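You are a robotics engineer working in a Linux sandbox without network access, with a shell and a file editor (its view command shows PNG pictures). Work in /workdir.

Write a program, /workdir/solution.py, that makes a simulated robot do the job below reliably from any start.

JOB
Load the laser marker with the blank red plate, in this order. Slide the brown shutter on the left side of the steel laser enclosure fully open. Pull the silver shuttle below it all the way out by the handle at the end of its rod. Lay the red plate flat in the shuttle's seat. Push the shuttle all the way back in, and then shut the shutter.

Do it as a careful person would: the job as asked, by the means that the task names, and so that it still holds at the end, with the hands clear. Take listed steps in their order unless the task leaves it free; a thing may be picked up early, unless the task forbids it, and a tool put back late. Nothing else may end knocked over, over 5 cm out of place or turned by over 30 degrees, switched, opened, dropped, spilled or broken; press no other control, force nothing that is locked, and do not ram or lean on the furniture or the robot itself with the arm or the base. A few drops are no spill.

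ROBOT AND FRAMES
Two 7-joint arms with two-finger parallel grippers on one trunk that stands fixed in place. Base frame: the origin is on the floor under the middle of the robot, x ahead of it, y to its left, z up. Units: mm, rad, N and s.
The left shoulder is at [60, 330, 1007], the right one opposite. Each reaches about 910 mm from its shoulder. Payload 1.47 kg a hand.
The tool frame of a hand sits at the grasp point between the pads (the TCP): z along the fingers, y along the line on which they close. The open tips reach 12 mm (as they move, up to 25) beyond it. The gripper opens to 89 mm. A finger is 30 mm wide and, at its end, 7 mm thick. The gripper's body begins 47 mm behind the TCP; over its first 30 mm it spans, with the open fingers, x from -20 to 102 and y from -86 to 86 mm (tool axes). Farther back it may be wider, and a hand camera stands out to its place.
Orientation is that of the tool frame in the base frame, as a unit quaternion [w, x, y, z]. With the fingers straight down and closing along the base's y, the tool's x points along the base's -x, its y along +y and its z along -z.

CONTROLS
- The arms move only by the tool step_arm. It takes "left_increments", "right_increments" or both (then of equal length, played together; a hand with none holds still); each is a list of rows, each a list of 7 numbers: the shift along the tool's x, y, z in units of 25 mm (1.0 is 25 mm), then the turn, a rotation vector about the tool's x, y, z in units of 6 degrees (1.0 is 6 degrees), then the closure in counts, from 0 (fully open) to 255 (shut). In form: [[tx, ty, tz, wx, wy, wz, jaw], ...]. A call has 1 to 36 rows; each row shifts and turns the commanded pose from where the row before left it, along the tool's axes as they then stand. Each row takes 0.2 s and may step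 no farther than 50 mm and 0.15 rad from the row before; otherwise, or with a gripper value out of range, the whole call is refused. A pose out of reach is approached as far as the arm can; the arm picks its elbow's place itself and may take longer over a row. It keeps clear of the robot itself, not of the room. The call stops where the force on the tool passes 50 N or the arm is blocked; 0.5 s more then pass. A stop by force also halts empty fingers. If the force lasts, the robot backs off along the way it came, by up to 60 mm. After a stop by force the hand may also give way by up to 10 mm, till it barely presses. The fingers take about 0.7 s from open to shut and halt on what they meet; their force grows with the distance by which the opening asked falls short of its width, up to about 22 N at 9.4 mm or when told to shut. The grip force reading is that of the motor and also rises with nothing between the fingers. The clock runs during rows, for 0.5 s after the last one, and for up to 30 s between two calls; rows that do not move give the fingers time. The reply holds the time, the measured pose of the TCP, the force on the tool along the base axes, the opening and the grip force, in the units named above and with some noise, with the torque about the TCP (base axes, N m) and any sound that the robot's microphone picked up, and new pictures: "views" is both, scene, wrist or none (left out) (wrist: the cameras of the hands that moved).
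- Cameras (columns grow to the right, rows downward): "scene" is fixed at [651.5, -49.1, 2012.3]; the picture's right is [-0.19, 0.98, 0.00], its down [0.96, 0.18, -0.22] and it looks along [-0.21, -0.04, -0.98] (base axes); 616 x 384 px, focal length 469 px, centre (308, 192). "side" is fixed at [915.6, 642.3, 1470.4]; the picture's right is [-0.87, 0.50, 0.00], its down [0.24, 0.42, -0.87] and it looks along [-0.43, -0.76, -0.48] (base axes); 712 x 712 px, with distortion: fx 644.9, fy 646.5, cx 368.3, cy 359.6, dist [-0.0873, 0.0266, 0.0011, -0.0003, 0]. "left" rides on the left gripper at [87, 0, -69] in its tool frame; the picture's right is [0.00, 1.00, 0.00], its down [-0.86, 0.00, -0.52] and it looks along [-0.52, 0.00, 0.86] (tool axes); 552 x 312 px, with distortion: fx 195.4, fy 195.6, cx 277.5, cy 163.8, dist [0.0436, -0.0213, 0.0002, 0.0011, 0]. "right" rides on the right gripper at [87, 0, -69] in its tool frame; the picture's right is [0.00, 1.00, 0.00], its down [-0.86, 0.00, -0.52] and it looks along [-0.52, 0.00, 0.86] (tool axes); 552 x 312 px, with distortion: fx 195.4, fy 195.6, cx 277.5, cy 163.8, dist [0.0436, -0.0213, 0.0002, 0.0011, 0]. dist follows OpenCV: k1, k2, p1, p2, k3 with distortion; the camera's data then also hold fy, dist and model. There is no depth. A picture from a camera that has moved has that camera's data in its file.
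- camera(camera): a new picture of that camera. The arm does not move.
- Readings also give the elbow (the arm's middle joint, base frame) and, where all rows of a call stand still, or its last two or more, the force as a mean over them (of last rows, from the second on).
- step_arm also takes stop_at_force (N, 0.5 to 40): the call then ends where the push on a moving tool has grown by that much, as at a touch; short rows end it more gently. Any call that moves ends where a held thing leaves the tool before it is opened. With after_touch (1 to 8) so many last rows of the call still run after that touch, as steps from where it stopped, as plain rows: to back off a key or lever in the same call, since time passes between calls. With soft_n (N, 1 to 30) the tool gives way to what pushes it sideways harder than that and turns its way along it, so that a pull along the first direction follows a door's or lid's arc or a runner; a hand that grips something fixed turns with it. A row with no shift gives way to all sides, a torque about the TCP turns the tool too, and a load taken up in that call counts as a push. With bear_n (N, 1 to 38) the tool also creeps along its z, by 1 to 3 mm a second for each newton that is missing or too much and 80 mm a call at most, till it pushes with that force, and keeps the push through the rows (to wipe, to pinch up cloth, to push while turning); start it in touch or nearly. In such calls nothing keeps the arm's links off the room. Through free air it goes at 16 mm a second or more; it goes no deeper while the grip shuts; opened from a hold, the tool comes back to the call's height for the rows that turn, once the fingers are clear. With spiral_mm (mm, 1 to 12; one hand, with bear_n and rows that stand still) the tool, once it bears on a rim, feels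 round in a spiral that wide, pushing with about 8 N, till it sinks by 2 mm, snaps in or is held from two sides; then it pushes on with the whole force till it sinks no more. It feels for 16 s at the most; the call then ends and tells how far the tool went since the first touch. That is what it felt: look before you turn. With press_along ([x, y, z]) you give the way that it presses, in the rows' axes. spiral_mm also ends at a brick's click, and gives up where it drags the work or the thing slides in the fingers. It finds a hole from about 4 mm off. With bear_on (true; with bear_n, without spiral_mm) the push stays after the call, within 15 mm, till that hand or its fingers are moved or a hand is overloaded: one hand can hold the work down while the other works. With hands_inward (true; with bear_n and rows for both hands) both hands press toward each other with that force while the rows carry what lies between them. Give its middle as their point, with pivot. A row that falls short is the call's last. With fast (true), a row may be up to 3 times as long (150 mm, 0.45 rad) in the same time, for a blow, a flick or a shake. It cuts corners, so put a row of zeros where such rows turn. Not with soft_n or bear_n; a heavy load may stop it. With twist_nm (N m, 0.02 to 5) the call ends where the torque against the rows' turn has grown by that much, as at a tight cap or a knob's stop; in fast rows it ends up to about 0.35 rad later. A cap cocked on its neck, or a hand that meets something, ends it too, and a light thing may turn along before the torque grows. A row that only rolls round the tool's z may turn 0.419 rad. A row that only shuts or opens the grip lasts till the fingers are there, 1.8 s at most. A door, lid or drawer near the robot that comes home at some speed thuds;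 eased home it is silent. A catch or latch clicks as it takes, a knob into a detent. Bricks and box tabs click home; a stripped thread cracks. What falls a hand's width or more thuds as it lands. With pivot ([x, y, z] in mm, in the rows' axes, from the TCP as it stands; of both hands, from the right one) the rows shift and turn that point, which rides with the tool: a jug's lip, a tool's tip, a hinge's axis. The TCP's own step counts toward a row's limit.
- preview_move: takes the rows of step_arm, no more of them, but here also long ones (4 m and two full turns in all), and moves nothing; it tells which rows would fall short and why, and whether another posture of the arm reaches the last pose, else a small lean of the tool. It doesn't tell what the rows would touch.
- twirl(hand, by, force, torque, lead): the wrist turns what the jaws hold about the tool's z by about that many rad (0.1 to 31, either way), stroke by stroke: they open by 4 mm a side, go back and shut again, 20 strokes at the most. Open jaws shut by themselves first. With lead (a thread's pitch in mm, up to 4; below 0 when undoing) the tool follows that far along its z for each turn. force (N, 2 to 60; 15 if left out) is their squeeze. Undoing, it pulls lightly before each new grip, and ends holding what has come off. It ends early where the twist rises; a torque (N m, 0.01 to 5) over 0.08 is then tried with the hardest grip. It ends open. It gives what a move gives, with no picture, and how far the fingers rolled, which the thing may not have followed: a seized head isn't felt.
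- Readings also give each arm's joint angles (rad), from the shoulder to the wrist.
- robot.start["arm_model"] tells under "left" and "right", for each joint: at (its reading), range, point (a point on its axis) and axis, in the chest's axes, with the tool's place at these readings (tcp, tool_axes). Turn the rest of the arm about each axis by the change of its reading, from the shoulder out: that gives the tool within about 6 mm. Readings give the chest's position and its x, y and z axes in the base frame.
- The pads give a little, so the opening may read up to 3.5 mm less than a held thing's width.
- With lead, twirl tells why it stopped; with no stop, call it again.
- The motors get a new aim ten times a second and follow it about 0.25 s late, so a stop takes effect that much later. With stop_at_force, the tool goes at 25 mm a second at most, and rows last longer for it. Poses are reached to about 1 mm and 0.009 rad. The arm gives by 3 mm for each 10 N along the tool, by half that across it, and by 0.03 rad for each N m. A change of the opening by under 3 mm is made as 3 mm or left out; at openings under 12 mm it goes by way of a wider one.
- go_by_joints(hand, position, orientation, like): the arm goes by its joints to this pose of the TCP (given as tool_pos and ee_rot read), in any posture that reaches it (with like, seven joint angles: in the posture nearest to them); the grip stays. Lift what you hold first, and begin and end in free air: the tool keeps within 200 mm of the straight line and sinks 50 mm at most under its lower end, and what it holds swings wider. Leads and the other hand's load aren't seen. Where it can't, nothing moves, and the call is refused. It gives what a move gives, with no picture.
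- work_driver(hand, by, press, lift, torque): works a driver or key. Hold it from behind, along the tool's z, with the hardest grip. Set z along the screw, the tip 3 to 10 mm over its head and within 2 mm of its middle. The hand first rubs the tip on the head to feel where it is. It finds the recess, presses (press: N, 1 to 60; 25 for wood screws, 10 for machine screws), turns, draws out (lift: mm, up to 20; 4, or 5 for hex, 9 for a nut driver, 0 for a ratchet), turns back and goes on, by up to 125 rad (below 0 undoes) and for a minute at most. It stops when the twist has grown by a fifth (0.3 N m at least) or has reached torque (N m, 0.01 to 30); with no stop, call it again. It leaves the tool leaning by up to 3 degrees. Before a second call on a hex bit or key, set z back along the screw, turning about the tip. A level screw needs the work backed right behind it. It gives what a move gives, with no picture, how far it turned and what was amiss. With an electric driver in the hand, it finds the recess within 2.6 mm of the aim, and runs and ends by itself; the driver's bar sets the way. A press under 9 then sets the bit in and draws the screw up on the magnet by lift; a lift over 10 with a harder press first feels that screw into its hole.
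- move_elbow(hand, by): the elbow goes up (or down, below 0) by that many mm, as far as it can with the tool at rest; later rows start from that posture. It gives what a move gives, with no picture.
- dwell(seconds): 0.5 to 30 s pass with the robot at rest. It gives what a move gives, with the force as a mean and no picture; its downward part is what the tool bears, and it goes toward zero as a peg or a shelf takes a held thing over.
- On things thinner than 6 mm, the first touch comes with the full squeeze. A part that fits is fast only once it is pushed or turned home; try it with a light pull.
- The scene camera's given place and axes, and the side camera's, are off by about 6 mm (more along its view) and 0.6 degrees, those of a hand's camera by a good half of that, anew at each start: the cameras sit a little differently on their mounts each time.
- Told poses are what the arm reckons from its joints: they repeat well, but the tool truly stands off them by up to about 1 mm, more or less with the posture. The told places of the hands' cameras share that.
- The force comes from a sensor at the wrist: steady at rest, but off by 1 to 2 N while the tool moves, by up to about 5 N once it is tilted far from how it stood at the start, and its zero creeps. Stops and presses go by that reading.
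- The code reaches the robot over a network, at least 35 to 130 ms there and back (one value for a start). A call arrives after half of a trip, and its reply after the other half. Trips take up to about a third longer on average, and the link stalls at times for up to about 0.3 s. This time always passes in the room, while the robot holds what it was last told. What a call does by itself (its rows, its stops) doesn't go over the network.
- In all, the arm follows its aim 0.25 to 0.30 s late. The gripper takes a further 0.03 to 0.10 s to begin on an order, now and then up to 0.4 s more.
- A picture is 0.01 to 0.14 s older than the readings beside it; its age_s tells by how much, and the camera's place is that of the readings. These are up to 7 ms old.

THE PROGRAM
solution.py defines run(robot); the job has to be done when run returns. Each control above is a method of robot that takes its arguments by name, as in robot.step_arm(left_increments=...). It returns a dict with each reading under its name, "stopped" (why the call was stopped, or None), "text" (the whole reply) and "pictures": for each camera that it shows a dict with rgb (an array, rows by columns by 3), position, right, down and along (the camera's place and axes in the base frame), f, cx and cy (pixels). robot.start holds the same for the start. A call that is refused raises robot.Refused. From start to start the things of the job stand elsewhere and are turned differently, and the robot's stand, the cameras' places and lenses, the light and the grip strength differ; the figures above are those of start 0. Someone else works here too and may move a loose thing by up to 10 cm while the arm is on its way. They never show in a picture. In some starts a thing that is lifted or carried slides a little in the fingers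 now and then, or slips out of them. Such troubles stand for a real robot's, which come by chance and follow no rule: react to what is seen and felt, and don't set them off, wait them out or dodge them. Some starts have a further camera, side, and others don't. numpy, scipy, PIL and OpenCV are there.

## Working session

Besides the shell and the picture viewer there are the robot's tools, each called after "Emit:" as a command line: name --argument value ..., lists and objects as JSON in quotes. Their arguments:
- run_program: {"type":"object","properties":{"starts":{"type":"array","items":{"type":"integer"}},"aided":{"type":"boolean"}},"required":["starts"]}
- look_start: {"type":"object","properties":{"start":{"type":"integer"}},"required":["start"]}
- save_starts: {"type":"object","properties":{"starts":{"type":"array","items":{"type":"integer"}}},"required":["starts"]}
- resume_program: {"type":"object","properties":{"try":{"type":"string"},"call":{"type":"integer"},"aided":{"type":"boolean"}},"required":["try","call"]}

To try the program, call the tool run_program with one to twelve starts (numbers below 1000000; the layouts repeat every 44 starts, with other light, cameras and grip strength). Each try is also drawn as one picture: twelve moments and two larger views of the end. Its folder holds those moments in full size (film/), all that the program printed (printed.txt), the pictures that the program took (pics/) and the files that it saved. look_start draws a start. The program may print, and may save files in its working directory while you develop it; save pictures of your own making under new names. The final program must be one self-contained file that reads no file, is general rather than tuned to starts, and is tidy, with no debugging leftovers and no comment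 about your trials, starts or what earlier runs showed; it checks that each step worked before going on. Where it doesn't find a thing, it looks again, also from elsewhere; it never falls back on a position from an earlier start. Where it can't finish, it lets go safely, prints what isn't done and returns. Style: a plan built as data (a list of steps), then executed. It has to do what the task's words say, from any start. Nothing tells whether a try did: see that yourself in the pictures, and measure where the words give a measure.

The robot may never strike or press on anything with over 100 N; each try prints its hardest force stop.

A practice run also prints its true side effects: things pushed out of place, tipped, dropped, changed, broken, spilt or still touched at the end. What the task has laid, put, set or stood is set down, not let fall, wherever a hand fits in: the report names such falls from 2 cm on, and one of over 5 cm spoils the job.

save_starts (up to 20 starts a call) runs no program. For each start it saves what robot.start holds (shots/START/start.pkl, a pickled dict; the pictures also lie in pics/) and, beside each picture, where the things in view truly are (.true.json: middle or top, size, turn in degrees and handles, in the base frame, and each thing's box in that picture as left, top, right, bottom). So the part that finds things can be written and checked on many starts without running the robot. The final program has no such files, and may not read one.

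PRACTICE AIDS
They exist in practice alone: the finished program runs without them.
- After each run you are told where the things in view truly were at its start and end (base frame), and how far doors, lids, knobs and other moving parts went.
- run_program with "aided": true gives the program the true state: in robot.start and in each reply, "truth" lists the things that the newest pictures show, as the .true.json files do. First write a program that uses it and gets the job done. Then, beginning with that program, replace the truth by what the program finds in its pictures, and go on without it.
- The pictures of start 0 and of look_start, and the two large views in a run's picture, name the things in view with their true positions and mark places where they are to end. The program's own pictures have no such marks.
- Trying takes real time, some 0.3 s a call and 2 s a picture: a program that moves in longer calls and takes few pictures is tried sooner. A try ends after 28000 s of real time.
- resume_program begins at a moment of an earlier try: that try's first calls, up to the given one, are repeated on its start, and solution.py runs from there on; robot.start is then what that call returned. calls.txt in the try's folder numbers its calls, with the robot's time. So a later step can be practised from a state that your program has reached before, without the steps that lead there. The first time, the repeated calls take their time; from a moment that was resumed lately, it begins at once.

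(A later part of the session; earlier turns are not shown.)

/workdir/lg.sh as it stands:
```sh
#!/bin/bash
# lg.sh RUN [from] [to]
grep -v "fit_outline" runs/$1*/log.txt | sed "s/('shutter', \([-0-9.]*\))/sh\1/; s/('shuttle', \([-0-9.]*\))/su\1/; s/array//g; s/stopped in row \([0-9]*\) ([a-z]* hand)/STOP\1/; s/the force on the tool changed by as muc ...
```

```bash
cd /workdir && W=210 ./lg.sh 011_start3 | grep -v "poses_from" | sed -n '/lay the red/,/push the sh/p' | head -40; W=210 ./lg.sh 011_start16 | grep -v "poses_from" | sed -n '/have the red/,/slide the sh/p'
```

```text
## lay the red plate flat in the seat
 pick right (1, 0, 22) (([-99.5, 251.7, 903. ]), ([ 0. , 0. , 60.2])) blue (([-93., 428., 903.]), ([ 0., 0., 90.]))
121.4 r grip<pick_plate<pick_plate 2 [ -0.4 12.6 999.9] q [-0.06 0.76 0.43 0.9 -0.29 1.53 -1.29] F [-0.1 0.3 -0.4] w 66.1 room 18/60 
123.4 r travel<come_down_on<pick_plate 7 [-110.2 141.9 1018. ] q [ 0.07 0.44 0.45 1.36 -0.19 1.4 -0.65] F [0.2 0.4 0.3] w 66.1 room 57/169 
125.2 r travel<come_down_on<pick_plate 6 [-104.1 260.8 967.2] q [ 0.33 0.71 0.41 1.08 -0.27 1.41 -0.35] F [-0. 0.1 -0.2] w 66.1 room 47/149 
 pic 12 right see_plate<come_down_on<pick_plate [sh99.4, su150.0, ([-100.4, 253.6, 901.0], 60.0, 0), ([-93.6, 431.6, 901.0], -90.0, 0)]
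 fit_plate (([-99.8, 251.3, 903.3]), ([ 0. , 0. , 59.7])) 
127.5 r move<come_down_on<pick_plate 4 [-88.8 270.5 931.1] q [ 0.35 0.79 0.39 1.04 -0.29 1.35 -0.34] F [-0.3 0.4 0.1] w 66.1 room 11/134 
 pic 13 right see_plate<come_down_on<pick_plate [sh99.4, su150.0, ([-100.4, 253.6, 901.0], 60.0, 0), ([-93.6, 431.6, 901.0], -90.0, 0)]
 fit_plate (([-99.8, 251.2, 903.7]), ([ 0.1, 0. , 59.7])) 
128.5 r move<come_down_on<pick_plate 1 [-88.9 270.3 931.1] q [ 0.35 0.79 0.39 1.05 -0.29 1.35 -0.33] F [ 0.1 0.3 -0.2] w 66.1 room 11/134 
132.0 r feel<pick_plate<pick_plate 17 [-88.4 270.3 919.4] q [ 0.35 0.8 0.39 1.07 -0.29 1.32 -0.33] F [-0. 0.1 0.5] w 66.1 room -1/131 STOP15: 
132.8 r move<pick_plate<pick_plate 1 [-88.5 270.2 922.2] q [ 0.35 0.79 0.39 1.07 -0.29 1.33 -0.33] F [0.2 0.5 0. ] w 66.1 room 2/132 
134.2 r grip<pick_plate<pick_plate 2 [-88.6 270.4 922.6] q [ 0.35 0.79 0.39 1.07 -0.29 1.33 -0.33] F [-0. 0.6 2.2] w 50.4 room -1/132 
135.5 r move<pick_plate<pick_plate 4 [-89.1 269.9 931.2] q [ 0.35 0.79 0.39 1.05 -0.28 1.35 -0.34] F [-0. 0.4 -0.9] w 50.4 room 8/134 
137.8 r move<withdraw<pick_plate 6 [-104.9 259.9 968.3] q [ 0.33 0.69 0.41 1.11 -0.26 1.39 -0.35] F [ 0.2 0.3 -0.9] w 50.4 room 45/151 
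 pic 14 right see_held_plate<pick_plate<pick_plate [sh99.4, su150.0, ([-115.3, 242.5, 947.0], 60.0, 0), ([-93.6, 431.6, 901.0], -90.0, 0)]
 fit_plate (([-22.3, 1. , 19.3]), ([ 0.1, -0.6, -0.4])) 
139.4 r travel<lay_plate<load_plate 14 [-96.3 208.2 985.9] q [ 0.22 0.61 0.43 1.19 -0.25 1.39 -0.55] F [-0.1 0.5 -0.6] w 0.0 room 61/156 STOP5: the held thing left the tool; the commanded 
## the plate left the fingers
141.0 r grip<examine<find_plate 2 [-96.4 208. 986.2] q [ 0.22 0.61 0.42 1.2 -0.25 1.39 -0.55] F [-0.1 0.4 -0.2] w 88.9 room 27/156 
142.8 r travel<examine<find_plate 5 [-114.8 176.3 1019.6] q [ 0.19 0.46 0.37 1.31 -0.17 1.4 -0.23] F [ 0.2 0.3 -0.2] w 88.9 room 60/179 
 pic 15 right see_plate<examine<find_plate [sh99.4, su150.0, ([-97.0, 202.6, 901.0], 59.0, 0), ([-93.6, 431.6, 901.0], -90.0, 0)]
 fit_plate (([-97. , 201.2, 903.6]), ([ 0. , 0. , 58.9])) 
 pick right (1, 0, 22) (([-97.2, 200.9, 903. ]), ([ 0. , 0. , 58.9])) blue (([-93., 428., 903.]), ([ 0., 0., 90.]))
144.2 r grip<pick_plate<pick_plate 2 [-114.8 176.3 1020. ] q [ 0.19 0.46 0.37 1.31 -0.17 1.4 -0.23] F [ 0.3 0.4 -0.4] w 66.1 room 67/179 
145.6 r travel<come_down_on<pick_plate 4 [-101.8 211.7 967.9] q [ 0.23 0.58 0.4 1.27 -0.22 1.32 -0.4 ] F [-0. 0.2 0.1] w 66.1 room 34/158 
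 pic 16 right see_plate<come_down_on<pick_plate [sh99.4, su150.0, ([-97.0, 202.6, 901.0], 59.0, 0), ([-93.6, 431.6, 901.0], -90.0, 0)]
 fit_plate (([-96.8, 200.6, 903.4]), ([ 0.1, -0. , 59. ])) 
147.9 r move<come_down_on<pick_plate 4 [-85.2 218.9 931.5] q [ 0.25 0.68 0.38 1.23 -0.25 1.28 -0.4 ] F [ 0.1 0.7 -0.4] w 66.1 room 12/134 
 pic 17 right see_plate<come_down_on<pick_plate [sh99.4, su150.0, ([-97.0, 202.6, 901.0], 59.0, 0), ([-93.6, 431.6, 901.0], -90.0, 0)]
 fit_plate (([-96.9, 200.3, 903.5]), ([ 0.1, -0. , 58.9])) 
148.9 r move<come_down_on<pick_plate 1 [-85.3 218.8 931.5] q [ 0.25 0.68 0.38 1.23 -0.25 1.28 -0.4 ] F [-0. 0.6 -0.5] w 66.1 room 12/134 
152.3 r feel<pick_plate<pick_plate 17 [-84.6 218.4 919.2] q [ 0.24 0.68 0.38 1.26 -0.25 1.25 -0.4 ] F [ 0.2 0.4 -0.1] w 66.1 room -2/126 STOP14: 
153.0 r move<pick_plate<pick_plate 1 [-84.7 218.4 921.3] q [ 0.24 0.68 0.38 1.25 -0.25 1.25 -0.4 ] F [-0. 0.4 -0.4] w 66.1 room 2/129 
154.7 r grip<pick_plate<pick_plate 2 [-84.6 218.3 922.5] q [ 0.25 0.68 0.38 1.25 -0.25 1.25 -0.4 ] F [0.2 0.2 2.2] w 50.0 room -1/130 
156.1 r move<pick_plate<pick_plate 4 [-86.4 219. 930.7] q [ 0.25 0.67 0.38 1.24 -0.24 1.27 -0.39] F [-0.2 0.5 -0.5] w 50.0 room 7/135 
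158.3 r move<withdraw<pick_plate 6 [-101.8 210.2 968.1] q [ 0.23 0.58 0.39 1.28 -0.22 1.33 -0.4 ] F [-0.2 0.3 -0.7] w 50.0 room 41/159 
 pic 18 right see_held_plate<pick_plate<pick_plate [sh99.4, su150.0, ([-113.0, 193.5, 947.0], 58.0, 0), ([-93.6, 431.6, 901.0], -90.0, 0)]
 fit_plate (([-22.3, 0.7, 19. ]), ([-0.2, -0.4, 0.7])) 
## have the red plate within reach
 pic 4 scene find_plate<bring_plate_near [sh-0.0, su0.0, ([193.7, 226.3, 901.0], -97.0, 0), ([-3.4, 370.8, 901.0], -90.0, 0)]
38.4 l grip<rake_plate<bring_plate_near 2 [-431.6 726. 1296.4] q [-0.87 -0.37 0. 1.4 -0. 2.12 1.57] F [-0.2 -0.4 0.1] w 0.0 room 232/232 
41.5 r travel<park<make_way_for 11 [-293.1 -68.5 1210.1] q [ 0.11 -0.43 0.08 1.74 0.03 1.82 -1.36] F [0.3 0.2 0. ] w 88.7 room 59/96 
44.6 r travel<park<make_way_for 12 [-422.9 -348.8 1298.5] q [-0.21 -0.41 -0.37 1.38 -0.17 2.15 -1.34] F [ 0.2 0.3 -0.4] w 88.7 room 141/221 
51.0 l travel<come_down_on<rake_plate 28 [198.8 267. 970.3] q [-0.08 1. 0.61 1.1 -1.53 0.29 1.09] F [-0.5 -0.1 -0.1] w 0.0 room 29/90 
 pic 5 left see_plate<come_down_on<rake_plate [sh-0.0, su0.0, ([193.7, 226.3, 901.0], -97.0, 0), ([-3.4, 370.8, 901.0], -90.0, 0)]
 fit_plate None 
 fit_plate None 
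 fit_plate (([196.2, 223.7, 909.1]), ([-0. , -0. , 83.3])) 
52.8 l travel<come_down_on<rake_plate 4 [177.1 279.5 983.2] q [-0.18 0.91 0.68 1.25 -1.41 0.29 0.97] F [-0.5 -0. -0.6] w 0.0 room 44/104 
54.1 l travel<come_down_on<rake_plate 3 [206. 257.5 970.5] q [-0.05 1.04 0.61 1.03 -1.48 0.3 1.03] F [-1.1 0.29 -0.9 ] w 0.0 room 22/84 
56.4 l move<come_down_on<rake_plate 4 [222.5 252.8 933.6] q [ 0.01 1.18 0.59 0.88 -1.46 0.29 0.99] F [-1.1 0.19 -0.9 ] w 0.0 room 7/64 
 pic 6 left see_plate<come_down_on<rake_plate [sh-0.0, su0.0, ([193.7, 226.3, 901.0], -97.0, 0), ([-3.4, 370.8, 901.0], -90.0, 0)]
 fit_plate (([196.6, 219.5, 903.4]), ([-0. , 0. , 83.3])) 
## the plate lies 5 mm from where it was expected
57.8 l grip<back_off 2 [222.5 252.9 933.4] q [ 0.01 1.18 0.59 0.88 -1.46 0.29 0.99] F [-1. 0.19 -0.8 ] w 14.1 room 4/64 
60.0 l move<withdraw<back_off 5 [189.7 260.3 953.4] q [-0.06 0.99 0.57 1.13 -1.61 0.27 1.22] F [-0.5 0.3 -0.5] w 14.1 room 29/92 
61.4 l grip<rake_plate<bring_plate_near 2 [189.3 259.8 953.4] q [-0.06 0.99 0.57 1.13 -1.61 0.27 1.22] F [-0.3 0.1 -0.4] w 0.0 room 29/92 
62.8 l travel<come_down_on<rake_plate 4 [197. 195.9 971.1] q [ 0.08 1.09 0.61 0.93 -1.46 0.37 1.04] F [-0.7 0.09 -0.4 ] w 0.0 room 30/77 
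 pic 7 left see_plate<come_down_on<rake_plate [sh-0.0, su0.0, ([193.7, 226.3, 901.0], -97.0, 0), ([-3.4, 370.8, 901.0], -90.0, 0)]
 fit_plate (([195.6, 222.5, 912.1]), ([ 0. , -0. , 83.2])) 
65.4 l move<come_down_on<rake_plate 4 [216.6 190.9 933.3] q [ 0.15 1.27 0.61 0.7 -1.41 0.37 0.93] F [-1. 0.29 -0.9 ] w 0.0 room 9/51 
 pic 8 left see_plate<come_down_on<rake_plate [sh-0.0, su0.0, ([193.7, 226.3, 901.0], -97.0, 0), ([-3.4, 370.8, 901.0], -90.0, 0)]
 fit_plate (([197.3, 226.9, 903.5]), ([ 0. , -0. , 83.3])) 
## the plate lies 6 mm from where it was expected
66.8 l grip<back_off 2 [216.6 191.2 933.1] q [ 0.15 1.27 0.61 0.7 -1.41 0.37 0.93] F [-0.5 0.1 -0.5] w 14.1 room 7/51 
69.1 l move<withdraw<back_off 6 [182.6 199.5 952.3] q [ 0.08 1.03 0.52 1.04 -1.54 0.32 1.2 ] F [-1.1 0.09 -0.6 ] w 14.1 room 27/85 
70.4 l grip<rake_plate<bring_plate_near 2 [183.1 199.2 953.4] q [ 0.08 1.03 0.52 1.03 -1.53 0.32 1.2 ] F [-1.1 -0.01 -0.6 ] w 0.0 room 29/85 
71.8 l travel<come_down_on<rake_plate 3 [196.4 191.3 970.7] q [ 0.11 1.09 0.57 0.92 -1.42 0.37 1.02] F [-1.1 0.09 -0.8 ] w 0.0 room 31/78 
 pic 9 left see_plate<come_down_on<rake_plate [sh-0.0, su0.0, ([193.7, 226.3, 901.0], -97.0, 0), ([-3.4, 370.8, 901.0], -90.0, 0)]
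 fit_plate (([198.1, 226.5, 903. ]), ([ 0. , -0. , 83.3])) 
74.3 l move<come_down_on<rake_plate 4 [212.3 183.8 932.9] q [ 0.17 1.25 0.56 0.72 -1.41 0.36 0.98] F [-0.7 0.09 -0.3 ] w 0.0 room 8/54 
 pic 10 left see_plate<come_down_on<rake_plate [sh-0.0, su0.0, ([193.7, 226.3, 901.0], -97.0, 0), ([-3.4, 370.8, 901.0], -90.0, 0)]
 fit_plate (([197.9, 227.8, 903.1]), ([ 0. , -0. , 83.3])) 
75.2 l move<come_down_on<rake_plate 1 [212.5 184.9 933. ] q [ 0.17 1.25 0.56 0.72 -1.41 0.36 0.98] F [-0.7 0.19 -0.2 ] w 0.0 room 8/54 
78.0 l feel<rake_plate<bring_plate_near 14 [212.3 185.1 925.5] q [ 0.17 1.26 0.54 0.72 -1.41 0.35 1. ] F [-0.5 -0.1 0.1] w 0.0 room 1/52 STOP11: 
81.9 l rake_plate<bring_plate_near 16 [156. 193.3 925. ] q [ 0.15 0.95 0.35 1.16 -1.74 0.25 1.56] F [ 3.81 -0.77 5.8 ] w 0.0 room 1/87 
83.3 l move<rake_plate<bring_plate_near 4 [156.5 191.7 938.8] q [ 0.15 0.93 0.37 1.17 -1.66 0.27 1.47] F [-1.1 0.19 -0.8 ] w 0.0 room 14/96 
84.5 l move<rake_plate<bring_plate_near 3 [156.4 191.7 963. ] q [ 0.13 0.9 0.4 1.18 -1.58 0.28 1.38] F [-0.8 0.29 -0.8 ] w 0.0 room 39/104 
 pic 11 left see_plate<rake_plate<bring_plate_near [sh-0.0, su0.0, ([159.6, 239.0, 901.0], -118.0, 0), ([-3.4, 370.8, 901.0], -90.0, 0)]
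 fit_plate (([161.9, 236.1, 909.8]), ([ 0. , 0. , 62.1])) 
85.9 l grip<rake_plate<bring_plate_near 2 [156.8 192.2 963.1] q [ 0.13 0.9 0.4 1.18 -1.58 0.28 1.38] F [-1. -0.11 -0.7 ] w 0.0 room 40/104 
87.9 l travel<come_down_on<rake_plate 6 [153.4 190.1 967.5] q [ 0.02 1.05 0.81 0.95 -0.92 0.72 0.36] F [-0.1 0.3 -0.4] w 0.0 room 34/87 
 pic 12 left see_plate<come_down_on<rake_plate [sh-0.0, su0.0, ([159.6, 239.0, 901.0], -118.0, 0), ([-3.4, 370.8, 901.0], -90.0, 0)]
 fit_plate (([163.4, 234.9, 907.8]), ([ 0. , 0. , 61.9])) 
90.0 l move<come_down_on<rake_plate 3 [170. 183.5 937.1] q [ 0.09 1.15 0.78 0.82 -0.93 0.69 0.34] F [-0.3 0.1 -0.9] w 0.0 room 10/71 
 pic 13 left see_plate<come_down_on<rake_plate [sh-0.0, su0.0, ([159.6, 239.0, 901.0], -118.0, 0), ([-3.4, 370.8, 901.0], -90.0, 0)]
 fit_plate (([164. , 238.2, 903.4]), ([ 0., 0., 62.])) 
91.0 l move<come_down_on<rake_plate 1 [169.6 186.6 936.3] q [ 0.08 1.15 0.78 0.84 -0.93 0.68 0.34] F [-0.1 0.1 -0.6] w 0.0 room 8/72 
93.9 l feel<rake_plate<bring_plate_near 15 [170.2 187.2 928.6] q [ 0.08 1.15 0.77 0.85 -0.94 0.67 0.35] F [-1. 0.39 0.4 ] w 0.0 room 1/71 STOP11: 
97.7 l rake_plate<bring_plate_near 16 [118.7 214.6 928.6] q [-0.12 0.9 0.73 1.34 -1. 0.47 0.55] F [ 3.62 -2.27 5.3 ] w 0.0 room 1/97 
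99.1 l move<rake_plate<bring_plate_near 4 [119.7 214.9 942.4] q [-0.12 0.89 0.76 1.32 -0.97 0.51 0.51] F [-0.4 -0.1 -0.5] w 0.0 room 15/108 
100.3 l move<rake_plate<bring_plate_near 3 [120. 214.9 968.1] q [-0.13 0.86 0.79 1.3 -0.93 0.56 0.48] F [ 0. -0.4 -0.5] w 0.0 room 41/112 
 pic 14 left see_plate<rake_plate<bring_plate_near [sh-0.0, su0.0, ([133.5, 261.8, 901.0], -142.0, 0), ([-3.4, 370.8, 901.0], -90.0, 0)]
 fit_plate (([137.6, 259. , 907.6]), ([ 0. , 0. , 38.7])) 
 handover_spot (([-100., 170., 903.]), ([ 0., 0., 30.])) cpu 0.2
 pick right (1, 40, 0) (([138.3, 258.7, 903. ]), ([ 0. , 0. , 38.7])) blue (([ -3., 374., 903.]), ([ 0., 0., 90.]))
102.2 r grip<pick_plate<pick_plate 2 [-423.6 -348.5 1298.9] q [-0.21 -0.41 -0.36 1.38 -0.18 2.14 -1.34] F [-0. 0.1 -0.1] w 65.9 room 141/222 
108.6 l travel<park<make_way_for 29 [-428.3 727. 1299. ] q [-0.81 -0.35 -0.02 1.36 -0.02 2.13 1.6 ] F [ 0.2 -0.4 0.3] w 0.0 room 232/232 
112.9 r travel<come_down_on<pick_plate 16 [-168.3 25.6 1180.9] q [-0.05 -0.3 0.41 1.82 -0.06 1.27 -0.43] F [ 0. -0.3 -0.4] w 65.9 room 83/156 
116.5 r travel<come_down_on<pick_plate 15 [119.1 247.4 970.3] q [ 0.25 0.89 0.38 1.06 -0.22 0.55 -0.13] F [-0. 0.2 -0.6] w 65.9 room 20/20 
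 pic 15 right see_plate<come_down_on<pick_plate [sh-0.0, su0.0, ([133.5, 261.8, 901.0], -142.0, 0), ([-3.4, 370.8, 901.0], -90.0, 0)]
 fit_plate (([133.1, 260.7, 901.6]), ([ 0. , 0. , 38.5])) 
119.3 r move<come_down_on<pick_plate 4 [123.4 260.8 960.9] q [ 0.31 0.93 0.31 1.02 -0.16 0.52 -0.16] F [ 0.5 0.4 -0.5] w 65.9 room 23/23 STOP4: the arm was blocked (forearm on something ou ['the right forearm l
## the right arm met something on its way
 handover_spot (([-100., 170., 903.]), ([ 0., 0., 30.])) cpu 0.2
 pick right (1, 30, -32) (([132.9, 260.6, 903. ]), ([ 0. , 0. , 38.5])) blue (([ -2., 368., 903.]), ([ 0., 0., 90.]))
120.6 r grip<pick_plate<pick_plate 2 [123.4 260.8 960.8] q [ 0.31 0.93 0.31 1.02 -0.16 0.52 -0.16] F [ 0.1 0.3 -0.5] w 65.9 room 23/23 ['hardest press of base, trunk or arm so far: 42 N']
121.8 r travel<come_down_on<pick_plate 3 [ 92.7 233.4 972.2] q [ 0.3 0.84 0.29 1.03 -0.15 0.78 -0.14] F [ 0.1 0.5 -0.4] w 65.9 room 44/44 ['hardest press of base, trunk or arm so far: 42 N']
 pic 16 right see_plate<come_down_on<pick_plate [sh-0.0, su0.0, ([133.5, 261.8, 901.0], -142.0, 0), ([-3.4, 370.8, 901.0], -90.0, 0)]
 fit_plate (([133.4, 260.4, 901.9]), ([-0. , 0. , 38.5])) 
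124.2 r move<come_down_on<pick_plate 4 [109.7 240.7 935.2] q [ 0.33 0.97 0.28 0.9 -0.16 0.78 -0.15] F [ 0.1 0. -0.2] w 65.9 room 12/23 ['hardest press of base, trunk or arm so far: 42 N']
 pic 17 right see_plate<come_down_on<pick_plate [sh-0.0, su0.0, ([133.5, 261.8, 901.0], -142.0, 0), ([-3.4, 370.8, 901.0], -90.0, 0)]
 fit_plate (([133.6, 260.5, 901.7]), ([ 0. , 0. , 38.5])) 
125.2 r move<come_down_on<pick_plate 1 [109.7 240.6 935.2] q [ 0.33 0.97 0.28 0.9 -0.16 0.78 -0.15] F [ 0.2 0.2 -0.4] w 65.9 room 12/23 ['hardest press of base, trunk or arm so far: 42 N']
128.8 r feel<pick_plate<pick_plate 16 [109.7 240.3 923.2] q [ 0.33 0.98 0.28 0.92 -0.16 0.76 -0.15] F [0.1 0.1 0.7] w 65.9 room -1/20 STOP15: ['hardest press of base, trunk or arm so far: 42 N']
129.6 r move<pick_plate<pick_plate 1 [109.6 240.6 925.1] q [ 0.33 0.97 0.28 0.92 -0.16 0.76 -0.15] F [ 0.3 0.3 -0.2] w 65.9 room 1/21 ['hardest press of base, trunk or arm so far: 42 N']
131.1 r grip<pick_plate<pick_plate 2 [110. 240.9 926.2] q [ 0.33 0.97 0.28 0.92 -0.16 0.76 -0.15] F [0.1 0.4 1.5] w 50.0 room -0/20 ['hardest press of base, trunk or arm so far: 42 N']
132.4 r move<pick_plate<pick_plate 4 [110.2 242.6 935.4] q [ 0.34 0.98 0.28 0.88 -0.16 0.79 -0.15] F [-0. 0.1 -0.9] w 50.0 room 7/23 ['hardest press of base, trunk or arm so far: 42 N']
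134.6 r move<withdraw<pick_plate 6 [ 95.5 233.5 968.9] q [ 0.31 0.85 0.29 1. -0.15 0.79 -0.14] F [ 0.2 0.1 -0.5] w 0.0 room 41/42 STOP6: the held thing left the tool; the commanded ['hardest press of base, trun
## the plate left the fingers
136.2 r grip<examine<find_plate 2 [ 95.5 233.7 969. ] q [ 0.31 0.85 0.29 1. -0.15 0.79 -0.14] F [ 0.4 0.1 -0.2] w 88.7 room 42/42 ['hardest press of base, trunk or arm so far: 42 N']
137.7 r travel<examine<find_plate 4 [ 46.3 206.6 984.8] q [ 0.27 0.52 0.26 1.61 -0.27 0.36 -0.18] F [ 0.5 0.2 -0.8] w 88.7 room 57/96 ['hardest press of base, trunk or arm so far: 42 N']
 pic 18 right see_plate<examine<find_plate [sh-0.0, su0.0, ([123.5, 257.8, 901.0], -142.0, 0), ([-3.4, 370.8, 901.0], -90.0, 0)]
 fit_plate (([123.8, 256.1, 901.5]), ([-0. , 0. , 38.6])) 
 handover_spot (([-100., 170., 903.]), ([ 0., 0., 30.])) cpu 0.2
 pick right (1, 30, -18) (([123.4, 256.2, 903. ]), ([ 0. , 0. , 38.6])) blue (([ -2., 368., 903.]), ([ 0., 0., 90.]))
139.3 r grip<pick_plate<pick_plate 2 [ 46.5 206.8 985.1] q [ 0.27 0.52 0.26 1.6 -0.27 0.37 -0.19] F [ 0.3 -0.1 -0.4] w 65.9 room 54/96 ['hardest press of base, trunk or arm so far: 42 N']
140.9 r travel<come_down_on<pick_plate 4 [ 94.8 237.6 971.7] q [ 0.33 0.86 0.28 0.98 -0.15 0.81 -0.14] F [ 0.3 0.1 -0.6] w 65.9 room 44/44 ['hardest press of base, trunk or arm so far: 42 N']
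 pic 19 right see_plate<come_down_on<pick_plate [sh-0.0, su0.0, ([123.5, 257.8, 901.0], -142.0, 0), ([-3.4, 370.8, 901.0], -90.0, 0)]
 fit_plate (([123.8, 256.2, 901.8]), ([ 0. , 0. , 38.6])) 
143.3 r move<come_down_on<pick_plate 4 [111. 246.1 935.9] q [ 0.34 0.99 0.27 0.87 -0.15 0.79 -0.16] F [ 0.2 0.2 -0.3] w 65.9 room 11/23 ['hardest press of base, trunk or arm so far: 42 N']
 pic 20 right see_plate<come_down_on<pick_plate [sh-0.0, su0.0, ([123.5, 257.8, 901.0], -142.0, 0), ([-3.4, 370.8, 901.0], -90.0, 0)]
 fit_plate (([124.2, 256.1, 901.7]), ([-0. , 0. , 38.6])) 
144.3 r move<come_down_on<pick_plate 1 [112. 245.8 935.7] q [ 0.34 0.99 0.27 0.86 -0.15 0.8 -0.16] F [ 0.2 0. -0.1] w 65.9 room 12/22 ['hardest press of base, trunk or arm so far: 42 N']
148.0 r feel<pick_plate<pick_plate 16 [112. 245.9 923.4] q [ 0.34 1. 0.27 0.88 -0.15 0.77 -0.16] F [0.2 0.3 0.6] w 65.9 room 0/20 STOP15: ['hardest press of base, trunk or arm so far: 42 N']
148.8 r move<pick_plate<pick_plate 1 [112. 245.9 925.1] q [ 0.34 1. 0.27 0.88 -0.15 0.77 -0.16] F [ 0.3 0.1 -0.3] w 65.9 room 1/20 ['hardest press of base, trunk or arm so far: 42 N']
150.6 r grip<pick_plate<pick_plate 2 [111.6 245.7 926.3] q [ 0.34 0.99 0.27 0.89 -0.15 0.77 -0.16] F [-0.1 0.2 1.9] w 50.0 room -0/20 ['hardest press of base, trunk or arm so far: 42 N']
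152.0 r move<pick_plate<pick_plate 4 [111. 245.5 934.6] q [ 0.34 0.98 0.27 0.87 -0.15 0.79 -0.15] F [ 0.4 0.1 -0.8] w 50.0 room 8/24 ['hardest press of base, trunk or arm so far: 42 N']
154.2 r move<withdraw<pick_plate 6 [ 95. 236.8 971.7] q [ 0.33 0.86 0.27 0.99 -0.14 0.8 -0.14] F [ 0.1 0.1 -0.9] w 50.0 room 44/45 ['hardest press of base, trunk or arm so far: 42 N']
 pic 21 right see_held_plate<pick_plate<pick_plate [sh-0.0, su0.0, ([108.6, 247.6, 948.0], -141.0, 0), ([-3.4, 370.8, 901.0], -90.0, 0)]
 fit_plate (([ 2.3, 1. , 28.8]), ([29.9, -0.6, -0.5])) 
 handover_spot (([-100., 170., 903.]), ([ 0., 0., 30.])) cpu 0.2
158.6 r travel<put_plate_aside<bring_plate_near 17 [-131.4 154.4 971.6] q [ 0.29 -0.01 0.27 2.25 -0.1 0.38 0.13] F [ 0.1 0.1 -1. ] w 50.0 room 45/124 ['hardest press of base, trunk or arm so far: 42 N']
 pic 22 right see_held_plate<put_plate_aside<bring_plate_near [sh-0.0, su0.0, ([-116.8, 163.0, 946.0], -150.0, 1), ([-3.4, 370.8, 901.0], -90.0, 0)]
 fit_plate (([ 1.8, 0.4, 29.5]), ([30.4, -0.3, -0.7])) 
160.9 r move<put_plate_aside<bring_plate_near 4 [-114.4 162.4 935.6] q [ 0.29 0.11 0.26 2.23 -0.16 0.27 0.18] F [ 0.1 0. -0.9] w 50.0 room 8/118 ['hardest press of base, trunk or arm so far: 42 N']
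164.3 r feel<set_down<put_plate_aside 17 [-114.4 162.3 926.9] q [ 0.3 0.13 0.25 2.24 -0.18 0.25 0.2 ] F [ 0.3 -0.1 0.3] w 50.0 room -2/117 STOP14: ['hardest press of base, trunk or arm so far: 42 N']
165.8 r grip<set_down<put_plate_aside 2 [-114.4 162.4 926.9] q [ 0.3 0.13 0.25 2.24 -0.18 0.25 0.2 ] F [ 0.2 0.1 -0.2] w 65.9 room 2/117 ['hardest press of base, trunk or arm so far: 42 N']
166.8 r move<set_down<put_plate_aside 2 [-114.4 162.3 935.3] q [ 0.29 0.11 0.26 2.23 -0.16 0.27 0.18] F [ 0.3 0.1 -0.6] w 65.9 room 12/118 ['hardest press of base, trunk or arm so far: 42 N']
168.2 r move<put_plate_aside<bring_plate_near 4 [-129.7 152.8 971.8] q [ 0.28 -0.01 0.28 2.26 -0.06 0.36 0.1 ] F [ 0.3 0.1 -0.5] w 65.9 room 48/122 ['hardest press of base, trunk or arm so far: 42 N']
 pic 23 right see_plate<put_plate_aside<bring_plate_near [sh-0.0, su0.0, ([-99.9, 171.1, 901.0], -150.0, 0), ([-3.4, 370.8, 901.0], -90.0, 0)]
 fit_plate (([-100.3, 170.2, 902.1]), ([ 0. , 0. , 29.8])) 
## slide the shutter fully open
```

```bash
cd /workdir && ls && wc -l src/*.py && cat src/a_head.py src/b_view.py
```

```text
ba.py
build.sh
dv.py
e1.py
e2.py
e3.py
e4.py
he004.npy
lg.sh
parts
pics
runs
sheet.py
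shots
sol.py
solution.py
src
src_v1
start0
summ.py
summ2.py
summ3.py
t1.py
t10.py
t2.py
t3.py
t4.py
t5.py
t6.py
t7.py
t8.py
t9.py
v
vs.py
xlib.py
  123 src/a_head.py
  223 src/b_view.py
  116 src/c_arm.py
  245 src/d_move.py
  231 src/e_station.py
  377 src/f_plate.py
   49 src/g_plan.py
   55 src/z_dev.py
 1419 total
"""Load the laser marker with the blank red plate.

The job is the list PLAN at the end of this file. Poses are 4 x 4 matrices, in mm. Unless a name
says otherwise they are given in the station's frame: its origin is on the floor under the handle
of the pushed-in shuttle, y is the way the shuttle is pulled, and z is up.
"""
import itertools
from collections import namedtuple
from functools import partial

import cv2
import numpy as np
from scipy.ndimage import map_coordinates
from scipy.optimize import least_squares
from scipy.spatial.transform import Rotation

# ---------------------------------------------------------------- the station's build

TABLE = 900.0
PLATE = np.array([110.0, 50.0, 3.0])
CORNERS = np.array([[1, 1, 0], [-1, 1, 0], [-1, -1, 0], [1, -1, 0]]) * PLATE / 2
SHUTTER_TRAVEL = 100.0
SHUTTER_GRIP = np.array([-14.0, -61.0, 1026.0])
SHUTTLE_TRAVEL = 150.0
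SHUTTLE_GRIP = np.array([0.0, 2.0, 985.0])
SEAT = np.array([0.0, -29.0, 957.0])
SEAT_SIZE = np.array([114.0, 56.0])

# Parts of the table top as (x from, x to, y from, y to).
GREEN_PARTS = [(-265, 272, 90, 640), (165, 268, -98, 88), (-265, -115, -98, 88), (-400, -265, -200, 0)]
BARE_PARTS = [(-115, 165, -98, 88), (272, 400, -98, 640), (268, 400, -200, -98), (-400, -270, 120, 640),
              (-235, -140, 395, 585), (-150, 272, 640, 700)]

# Borders of the green covering as (x, y, x, y), with the green on their left.
GREEN_BORDERS = [(-113.6, -20, -113.6, 80), (163.5, 80, 163.5, -60), (190, -95.7, 260, -95.7),
                 (266.5, -90, 266.5, 80), (-250, 94.4, 260, 94.4), (-125, 89.7, -250, 89.7),
                 (260, 89.7, 175, 89.7), (-261, 300, -261, 100)]

# What stands in the way, as (x from, x to, y from, y to, z from, z to).
FIXED_BOXES = [
    (-440, 900, -900, 1200, 800, TABLE),    # table
    (-210, 202, -400, -97, 900, 1152),      # enclosure
    (-190, 240, -305, -155, 1150, 1398),    # laser head
    (-102, -62, -100, -80, 900, 1150),      # shutter guides, the far one with its cable
    (62, 128, -100, -58, 900, 1125),
    (-80, 80, -100, -84, 1135, 1170),       # shutter catch
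    (-14, 14, -100, 86, 900, 940),          # shuttle rail
    (-74, -54, 0, 45, 900, 962),            # light barriers beside the rail
    (52, 130, -60, 48, 900, 965),
    (-138, -104, -85, -20, 900, 965),
    (252, 276, 210, 234, 900, 1080),        # screwdriver and its stand
    (240, 400, 196, 248, 1080, 1400),
    (230, 350, 165, 285, 1078, 1148),
    (292, 900, -900, 1200, 900, 1080),      # the back of the bench
    (274, 292, 320, 640, 900, 915),
    (360, 900, -900, 1200, 900, 2000),
    (-240, -132, 393, 590, 900, 912),       # blue nest and its sensors
    (-215, -135, 345, 395, 900, 950),
    (-215, -140, 590, 665, 900, 965),
    (-175, 300, 640, 1200, 900, 976),       # feed box
]
SHUTTER_BOXES = [(-29, 52, -97, -61, 1015, 1037)]
SHUTTLE_BOXES = [(-11, 11, -11, 11, 936, 993), (-7, 7, -115, 0, 940, 953), (-37, 37, -245, -112, 944, 957)]


class Failure(Exception):
    """A step could not be done."""


# ---------------------------------------------------------------- geometry

UP = np.array([0.0, 0.0, 1.0])
AHEAD = np.array([0.0, 1.0, 0.0])


def unit(v):
    v = np.asarray(v, float)
    return v / np.linalg.norm(v, axis=-1, keepdims=True)


def heading(angle):
    return np.array([np.cos(angle), np.sin(angle), 0.0])


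def bearing(v):
    return np.arctan2(v[1], v[0])


COMPASS = [heading(angle) for angle in np.arange(8) * np.pi / 4]


def pose(position=(0, 0, 0), rotvec=(0, 0, 0)):
    T = np.eye(4)
    T[:3, :3] = Rotation.from_rotvec(rotvec).as_matrix()
    T[:3, 3] = position
    return T


def tool_pose(position, fingers, camera_side):
    """The tool pose whose fingers point one way and whose camera is on the given side."""
    z = unit(fingers)
    y = unit(np.cross(z, camera_side))
    T = pose(position)
    T[:3, :3] = np.stack([np.cross(y, z), y, z], axis=1)
    return T


def shifted(T, by):
    return pose(by) @ T


def apply(T, points):
    return np.asarray(points, float) @ T[:3, :3].T + T[:3, 3]


def inverse(T):
    return np.linalg.inv(T)


def rotvec_of(T):
    return Rotation.from_matrix(T[..., :3, :3]).as_rotvec()


# ---------------------------------------------------------------- pictures

class View:
    """One picture, with its camera's lens and its told pose in the base frame."""

    def __init__(self, picture):
        self.rgb = cv2.GaussianBlur(np.asarray(picture["rgb"], np.float32), (0, 0), 0.7)
        self.pose = pose(picture["position"])
        axes = np.stack([picture["right"], picture["down"], picture["along"]], axis=1)
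        self.pose[:3, :3] = Rotation.from_matrix(axes).as_matrix()
        self.focal = np.array([picture["f"], picture.get("fy") or picture["f"]])
        self.centre = np.array([picture["cx"], picture["cy"]])
        self.dist = np.zeros(5) if picture.get("dist") is None else np.asarray(picture["dist"], float)
        self.screens = np.zeros((0, 4))

    def pixels(self, points):
        """Where points in the camera's frame show; far outside the picture if they cannot."""
        depth = np.maximum(points[..., 2], 1e-3)
        x, y = points[..., 0] / depth, points[..., 1] / depth
        k1, k2, p1, p2, k3 = self.dist
        r = np.minimum(x * x + y * y, 3.0)
        gain = 1 + k1 * r + k2 * r ** 2 + k3 * r ** 3
        bent = np.stack([x * gain + 2 * p1 * x * y + p2 * (r + 2 * x * x),
                         y * gain + 2 * p2 * x * y + p1 * (r + 2 * y * y)], axis=-1)
        return np.where(r[..., None] < 3.0, self.centre + self.focal * bent, -100.0)

    def sample(self, image, points):
        """The image's values at points in the camera's frame, NaN outside the picture."""
        at = self.pixels(points)
        return map_coordinates(image, [at[..., 1], at[..., 0]], order=1, cval=np.nan)

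    def shows(self, points):
        """Which points in the camera's frame lie in the picture and behind none of the spheres in `screens`."""
        at = self.pixels(points)
        inside = ((at > 4) & (at < np.array(self.rgb.shape[1::-1]) - 5)).all(axis=1)
        centres, radii = self.screens[:, :3], self.screens[:, 3]
        nearest = np.clip(points @ centres.T / (points * points).sum(axis=1)[:, None], 0, 1)
        return inside & (np.linalg.norm(nearest[..., None] * points[:, None] - centres, axis=2) > radii).all(axis=1)

    def from_above(self, image, camera, centre, half, step):
        """The image as laid on a level square around centre; rows run along y, columns along x."""
        ticks = np.arange(-half, half + step / 2, step)
        x, y = np.meshgrid(ticks, ticks)
        points = np.stack([x, y, np.zeros_like(x)], axis=-1) + centre
        return self.sample(image, apply(inverse(camera), points))

    def green_over_red(self):
        return self.rgb[..., 1] - self.rgb[..., 0]

    def is_green(self):
        r, g, b = np.moveaxis(self.rgb, -1, 0)
        return ((g - r > 0.22 * g + 6) & (g > 0.93 * b)).astype(np.float32)

    def is_red(self):
        r, g, b = np.moveaxis(self.rgb, -1, 0)
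        return ((r - g > 0.42 * r + 6) & (r - b > 0.35 * r) & (g - b < 0.2 * (r - g))).astype(np.float32)

    def is_blue(self):
        r, g, b = np.moveaxis(self.rgb, -1, 0)
        return ((b - r > 0.35 * b + 6) & (b - g > 0.22 * b)).astype(np.float32)


def rough_station(views):
    """The station's pose in the base frame from the pattern of its green covering, and a score."""
    step, half = 8.0, 1400.0
    layers = np.array([v.from_above(v.is_green(), v.pose, UP * TABLE, half, step) for v in views])
    seen = np.nan_to_num(1.3 * np.fmax.reduce(layers) - 0.3).astype(np.float32)
    ticks = np.arange(-100, 101) * step
    x, y = np.meshgrid(ticks, ticks)
    pattern = np.zeros(x.shape, np.float32)
    for parts, weight in ((GREEN_PARTS, 1.0), (BARE_PARTS, -2.0)):
        for x0, x1, y0, y1 in parts:
            pattern[(x >= x0) & (x < x1) & (y >= y0) & (y < y1)] = weight
    pattern *= 1 + 2 * ((np.abs(x) < 300) & (np.abs(y) < 100))
    seen = np.pad(seen, 100)

    def match(yaw):
        spin = cv2.getRotationMatrix2D((100, 100), -np.degrees(yaw), 1)
        scores = cv2.matchTemplate(seen, cv2.warpAffine(pattern, spin, x.shape), cv2.TM_CCORR)
        _, best, _, at = cv2.minMaxLoc(scores)
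        return best, yaw, np.array(at) * step - half

    yaw = max(map(match, np.radians(np.arange(0, 360, 4))), key=lambda m: m[0])[1]
    best, yaw, at = max(map(match, yaw + np.radians(np.arange(-4, 4.1, 0.5))), key=lambda m: m[0])
    return pose([*at, 0], UP * yaw), best / (pattern[pattern > 0].sum() - 0.3 * pattern[pattern < 0].sum())


class Outline:
    """Points along straight borders on a level plane, each with its border's direction."""

    def __init__(self, borders, height, spacing):
        points, along = [], []
        for x0, y0, x1, y1 in borders:
            a, b = np.array([x0, y0, height]), np.array([x1, y1, height])
            count = int(np.linalg.norm(b - a) / spacing) + 1
            points.append(np.linspace(a, b, count))
            along.append(np.tile(unit(b - a), (count, 1)))
        self.points, self.along = np.vstack(points), np.vstack(along)

    @classmethod
    def rectangle(cls, size, spacing=2.0, corner=5.0):
        a, b = size[0] / 2, size[1] / 2
        return cls([(corner - a, -b, a - corner, -b), (a, corner - b, a, b - corner),
                    (a - corner, b, corner - a, b), (-a, b - corner, -a, corner - b)], 0.0, spacing)

    def keep(self, which):
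        self.points, self.along = self.points[which], self.along[which]

    def trace(self, view, image, in_camera, span, least):
        """Near each point, find where the image rises most to the border's left.

        Gives the indices of the points with a rise of at least `least` a pixel, and the rays there.
        """
        left = np.cross(UP, self.along)
        offsets = np.linspace(-span, span, 49)
        probes = apply(in_camera, self.points[:, None] + offsets[:, None] * left[:, None])
        at = view.pixels(probes)
        pitch = np.linalg.norm(np.diff(at, axis=1), axis=-1) + 1e-9
        rise = np.diff(view.sample(image, probes), axis=1) / pitch
        inside = np.isfinite(rise).all(axis=1)
        rise = np.nan_to_num(rise)
        peak = rise.argmax(axis=1)[:, None]
        top = np.take_along_axis(rise, peak, axis=1)
        near = np.abs(np.arange(rise.shape[1]) - peak) * pitch < 2.5
        weight = np.maximum(rise - 0.5 * top, 0) * near + 1e-9
        found = (weight * (offsets[1:] + offsets[:-1]) / 2).sum(axis=1) / weight.sum(axis=1)
        good = np.flatnonzero(inside & (top[:, 0] > least) & (np.abs(found) < 0.9 * span))
        return good, unit(apply(in_camera, self.points[good] + found[good, None] * left[good]))

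    def misses(self, view, in_camera, good, rays):
        """By how many pixels the rays miss their borders."""
        normals = unit(np.cross(apply(in_camera, self.points[good]), self.along[good] @ in_camera[:3, :3].T))
        return (normals * rays).sum(axis=1) * view.focal[0]


def fit_outline(outline, sights, place, spread, spans, least):
    """Fit parameters so that an outline lies on the borders seen in several pictures.

    sights are pairs of a view and an image; place(parameters, view) is the outline's pose in that
    camera; spread is how far each parameter is expected to be from zero. Gives the parameters and,
    for each picture, which of the outline's points were confirmed.
    """
    spread = np.asarray(spread, float)
    x = np.zeros(len(spread))
    for span in spans:
        traces = [outline.trace(view, image, place(x, view), span, least) for view, image in sights]

        def misses(x):
            return [outline.misses(view, place(x, view), *trace) for (view, _), trace in zip(sights, traces)]

        def cost(x):
            scale = 0.12 * span
            soft = [np.sign(m) * scale * np.sqrt(np.log1p((m / scale) ** 2)) for m in misses(x)]
            return np.concatenate(soft + [x / spread])

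        x = least_squares(cost, x, x_scale=spread, max_nfev=25).x
    confirmed = np.zeros((len(sights), len(outline.points)), bool)
    for row, (good, _), miss in zip(confirmed, traces, misses(x)):
        row[good] = np.abs(miss) < 1.0
    return x, confirmed


def coloured_patch(view, mask, camera, half, step, within=None):
    """The points of a mask's largest patch as laid on the plane z = 0, or None if it is too small."""
    laid = np.nan_to_num(view.from_above(mask, camera, np.zeros(3), half, step)) > 0.5
    if within is not None:
        ticks = np.arange(laid.shape[0]) * step - half
        laid &= ((ticks > within[0]) & (ticks < within[1])) & ((ticks > within[2]) & (ticks < within[3]))[:, None]
    reach = np.ones((int(24 / step) | 1,) * 2, np.uint8)
    count, labels = cv2.connectedComponents(cv2.dilate(laid.astype(np.uint8), reach))
    areas = np.bincount(labels[laid], minlength=count) * step ** 2
    if areas.max() < 0.2 * PLATE[0] * PLATE[1]:
        return None
    return (np.argwhere(laid & (labels == areas.argmax()))[:, ::-1] * step - half).astype(np.float32)


def box_round(patch):
    """The pose of the smallest rectangle round a patch, and by how much it is smaller than a plate."""
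    centre, size, angle = cv2.minAreaRect(patch)
    yaw = np.radians(angle + 90 * (size[0] < size[1]))
    return pose([*centre, 0], UP * yaw), PLATE[:2] - np.sort(size)[::-1]


def poses_from_corners(patch, camera):
    """The poses, at any height and tilt, in which a plate would cast this patch on the plane z = 0."""
    hull = cv2.convexHull(patch)
    shapes = (cv2.approxPolyDP(hull, share * cv2.arcLength(hull, True), True) for share in (0.02, 0.04, 0.06))
    corners = next((shape[:, 0] for shape in shapes if len(shape) == 4), None)
    if corners is None:
        return []
    rays = apply(inverse(camera), np.c_[corners, np.zeros(4)])
    found = []
    for first in (0, 1):
        seen = np.roll(rays[:, :2] / rays[:, 2:], first, axis=0)
        _, turns, shifts, misses = cv2.solvePnPGeneric(CORNERS, seen, np.eye(3), None, flags=cv2.SOLVEPNP_IPPE)
        found += [(float(miss[0]), camera @ pose(shift[:, 0], turn[:, 0]))
                  for turn, shift, miss in zip(turns, shifts, misses)]
    return [T for miss, T in sorted(found, key=lambda option: option[0]) if miss < 0.03 and T[2, 2] > 0.1]


def fit_plate(view, camera, guess, spread, sides=2):
    """The red plate's pose near a guess, from its edges; None unless enough of them bear it out.

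    A plate's frame lies in the middle of its top face, with x along its length.
    """
    outline = Outline.rectangle(PLATE)
    in_camera = inverse(camera) @ guess
    eye = inverse(in_camera)[:3, 3]
    flank_shows = ((eye - outline.points) * np.cross(UP, outline.along)).sum(axis=1) < 0
    outline.points[flank_shows, 2] -= PLATE[2]
    outline.keep(view.shows(apply(in_camera, outline.points)))
    if len(outline.points) < 30:
        return None
    x, confirmed = fit_outline(outline, [(view, -view.green_over_red())],
                               lambda x, _: in_camera @ pose(x[:3], x[3:]), spread, (9, 5, 3, 3), 3.0)
    found = np.array([confirmed[0, outline.along @ way > 0.9].sum() >= 6 for way in COMPASS[::2]])
    if confirmed.mean() < 0.6 or found.sum() < sides or not (found[0::2].any() and found[1::2].any()):
        return None
    plate = guess @ pose(x[:3], x[3:])
    round_it = apply(inverse(camera) @ plate, Outline.rectangle(PLATE + 14).points)
    return plate if np.nansum(view.sample(view.is_red(), round_it)) < 3 else None
```

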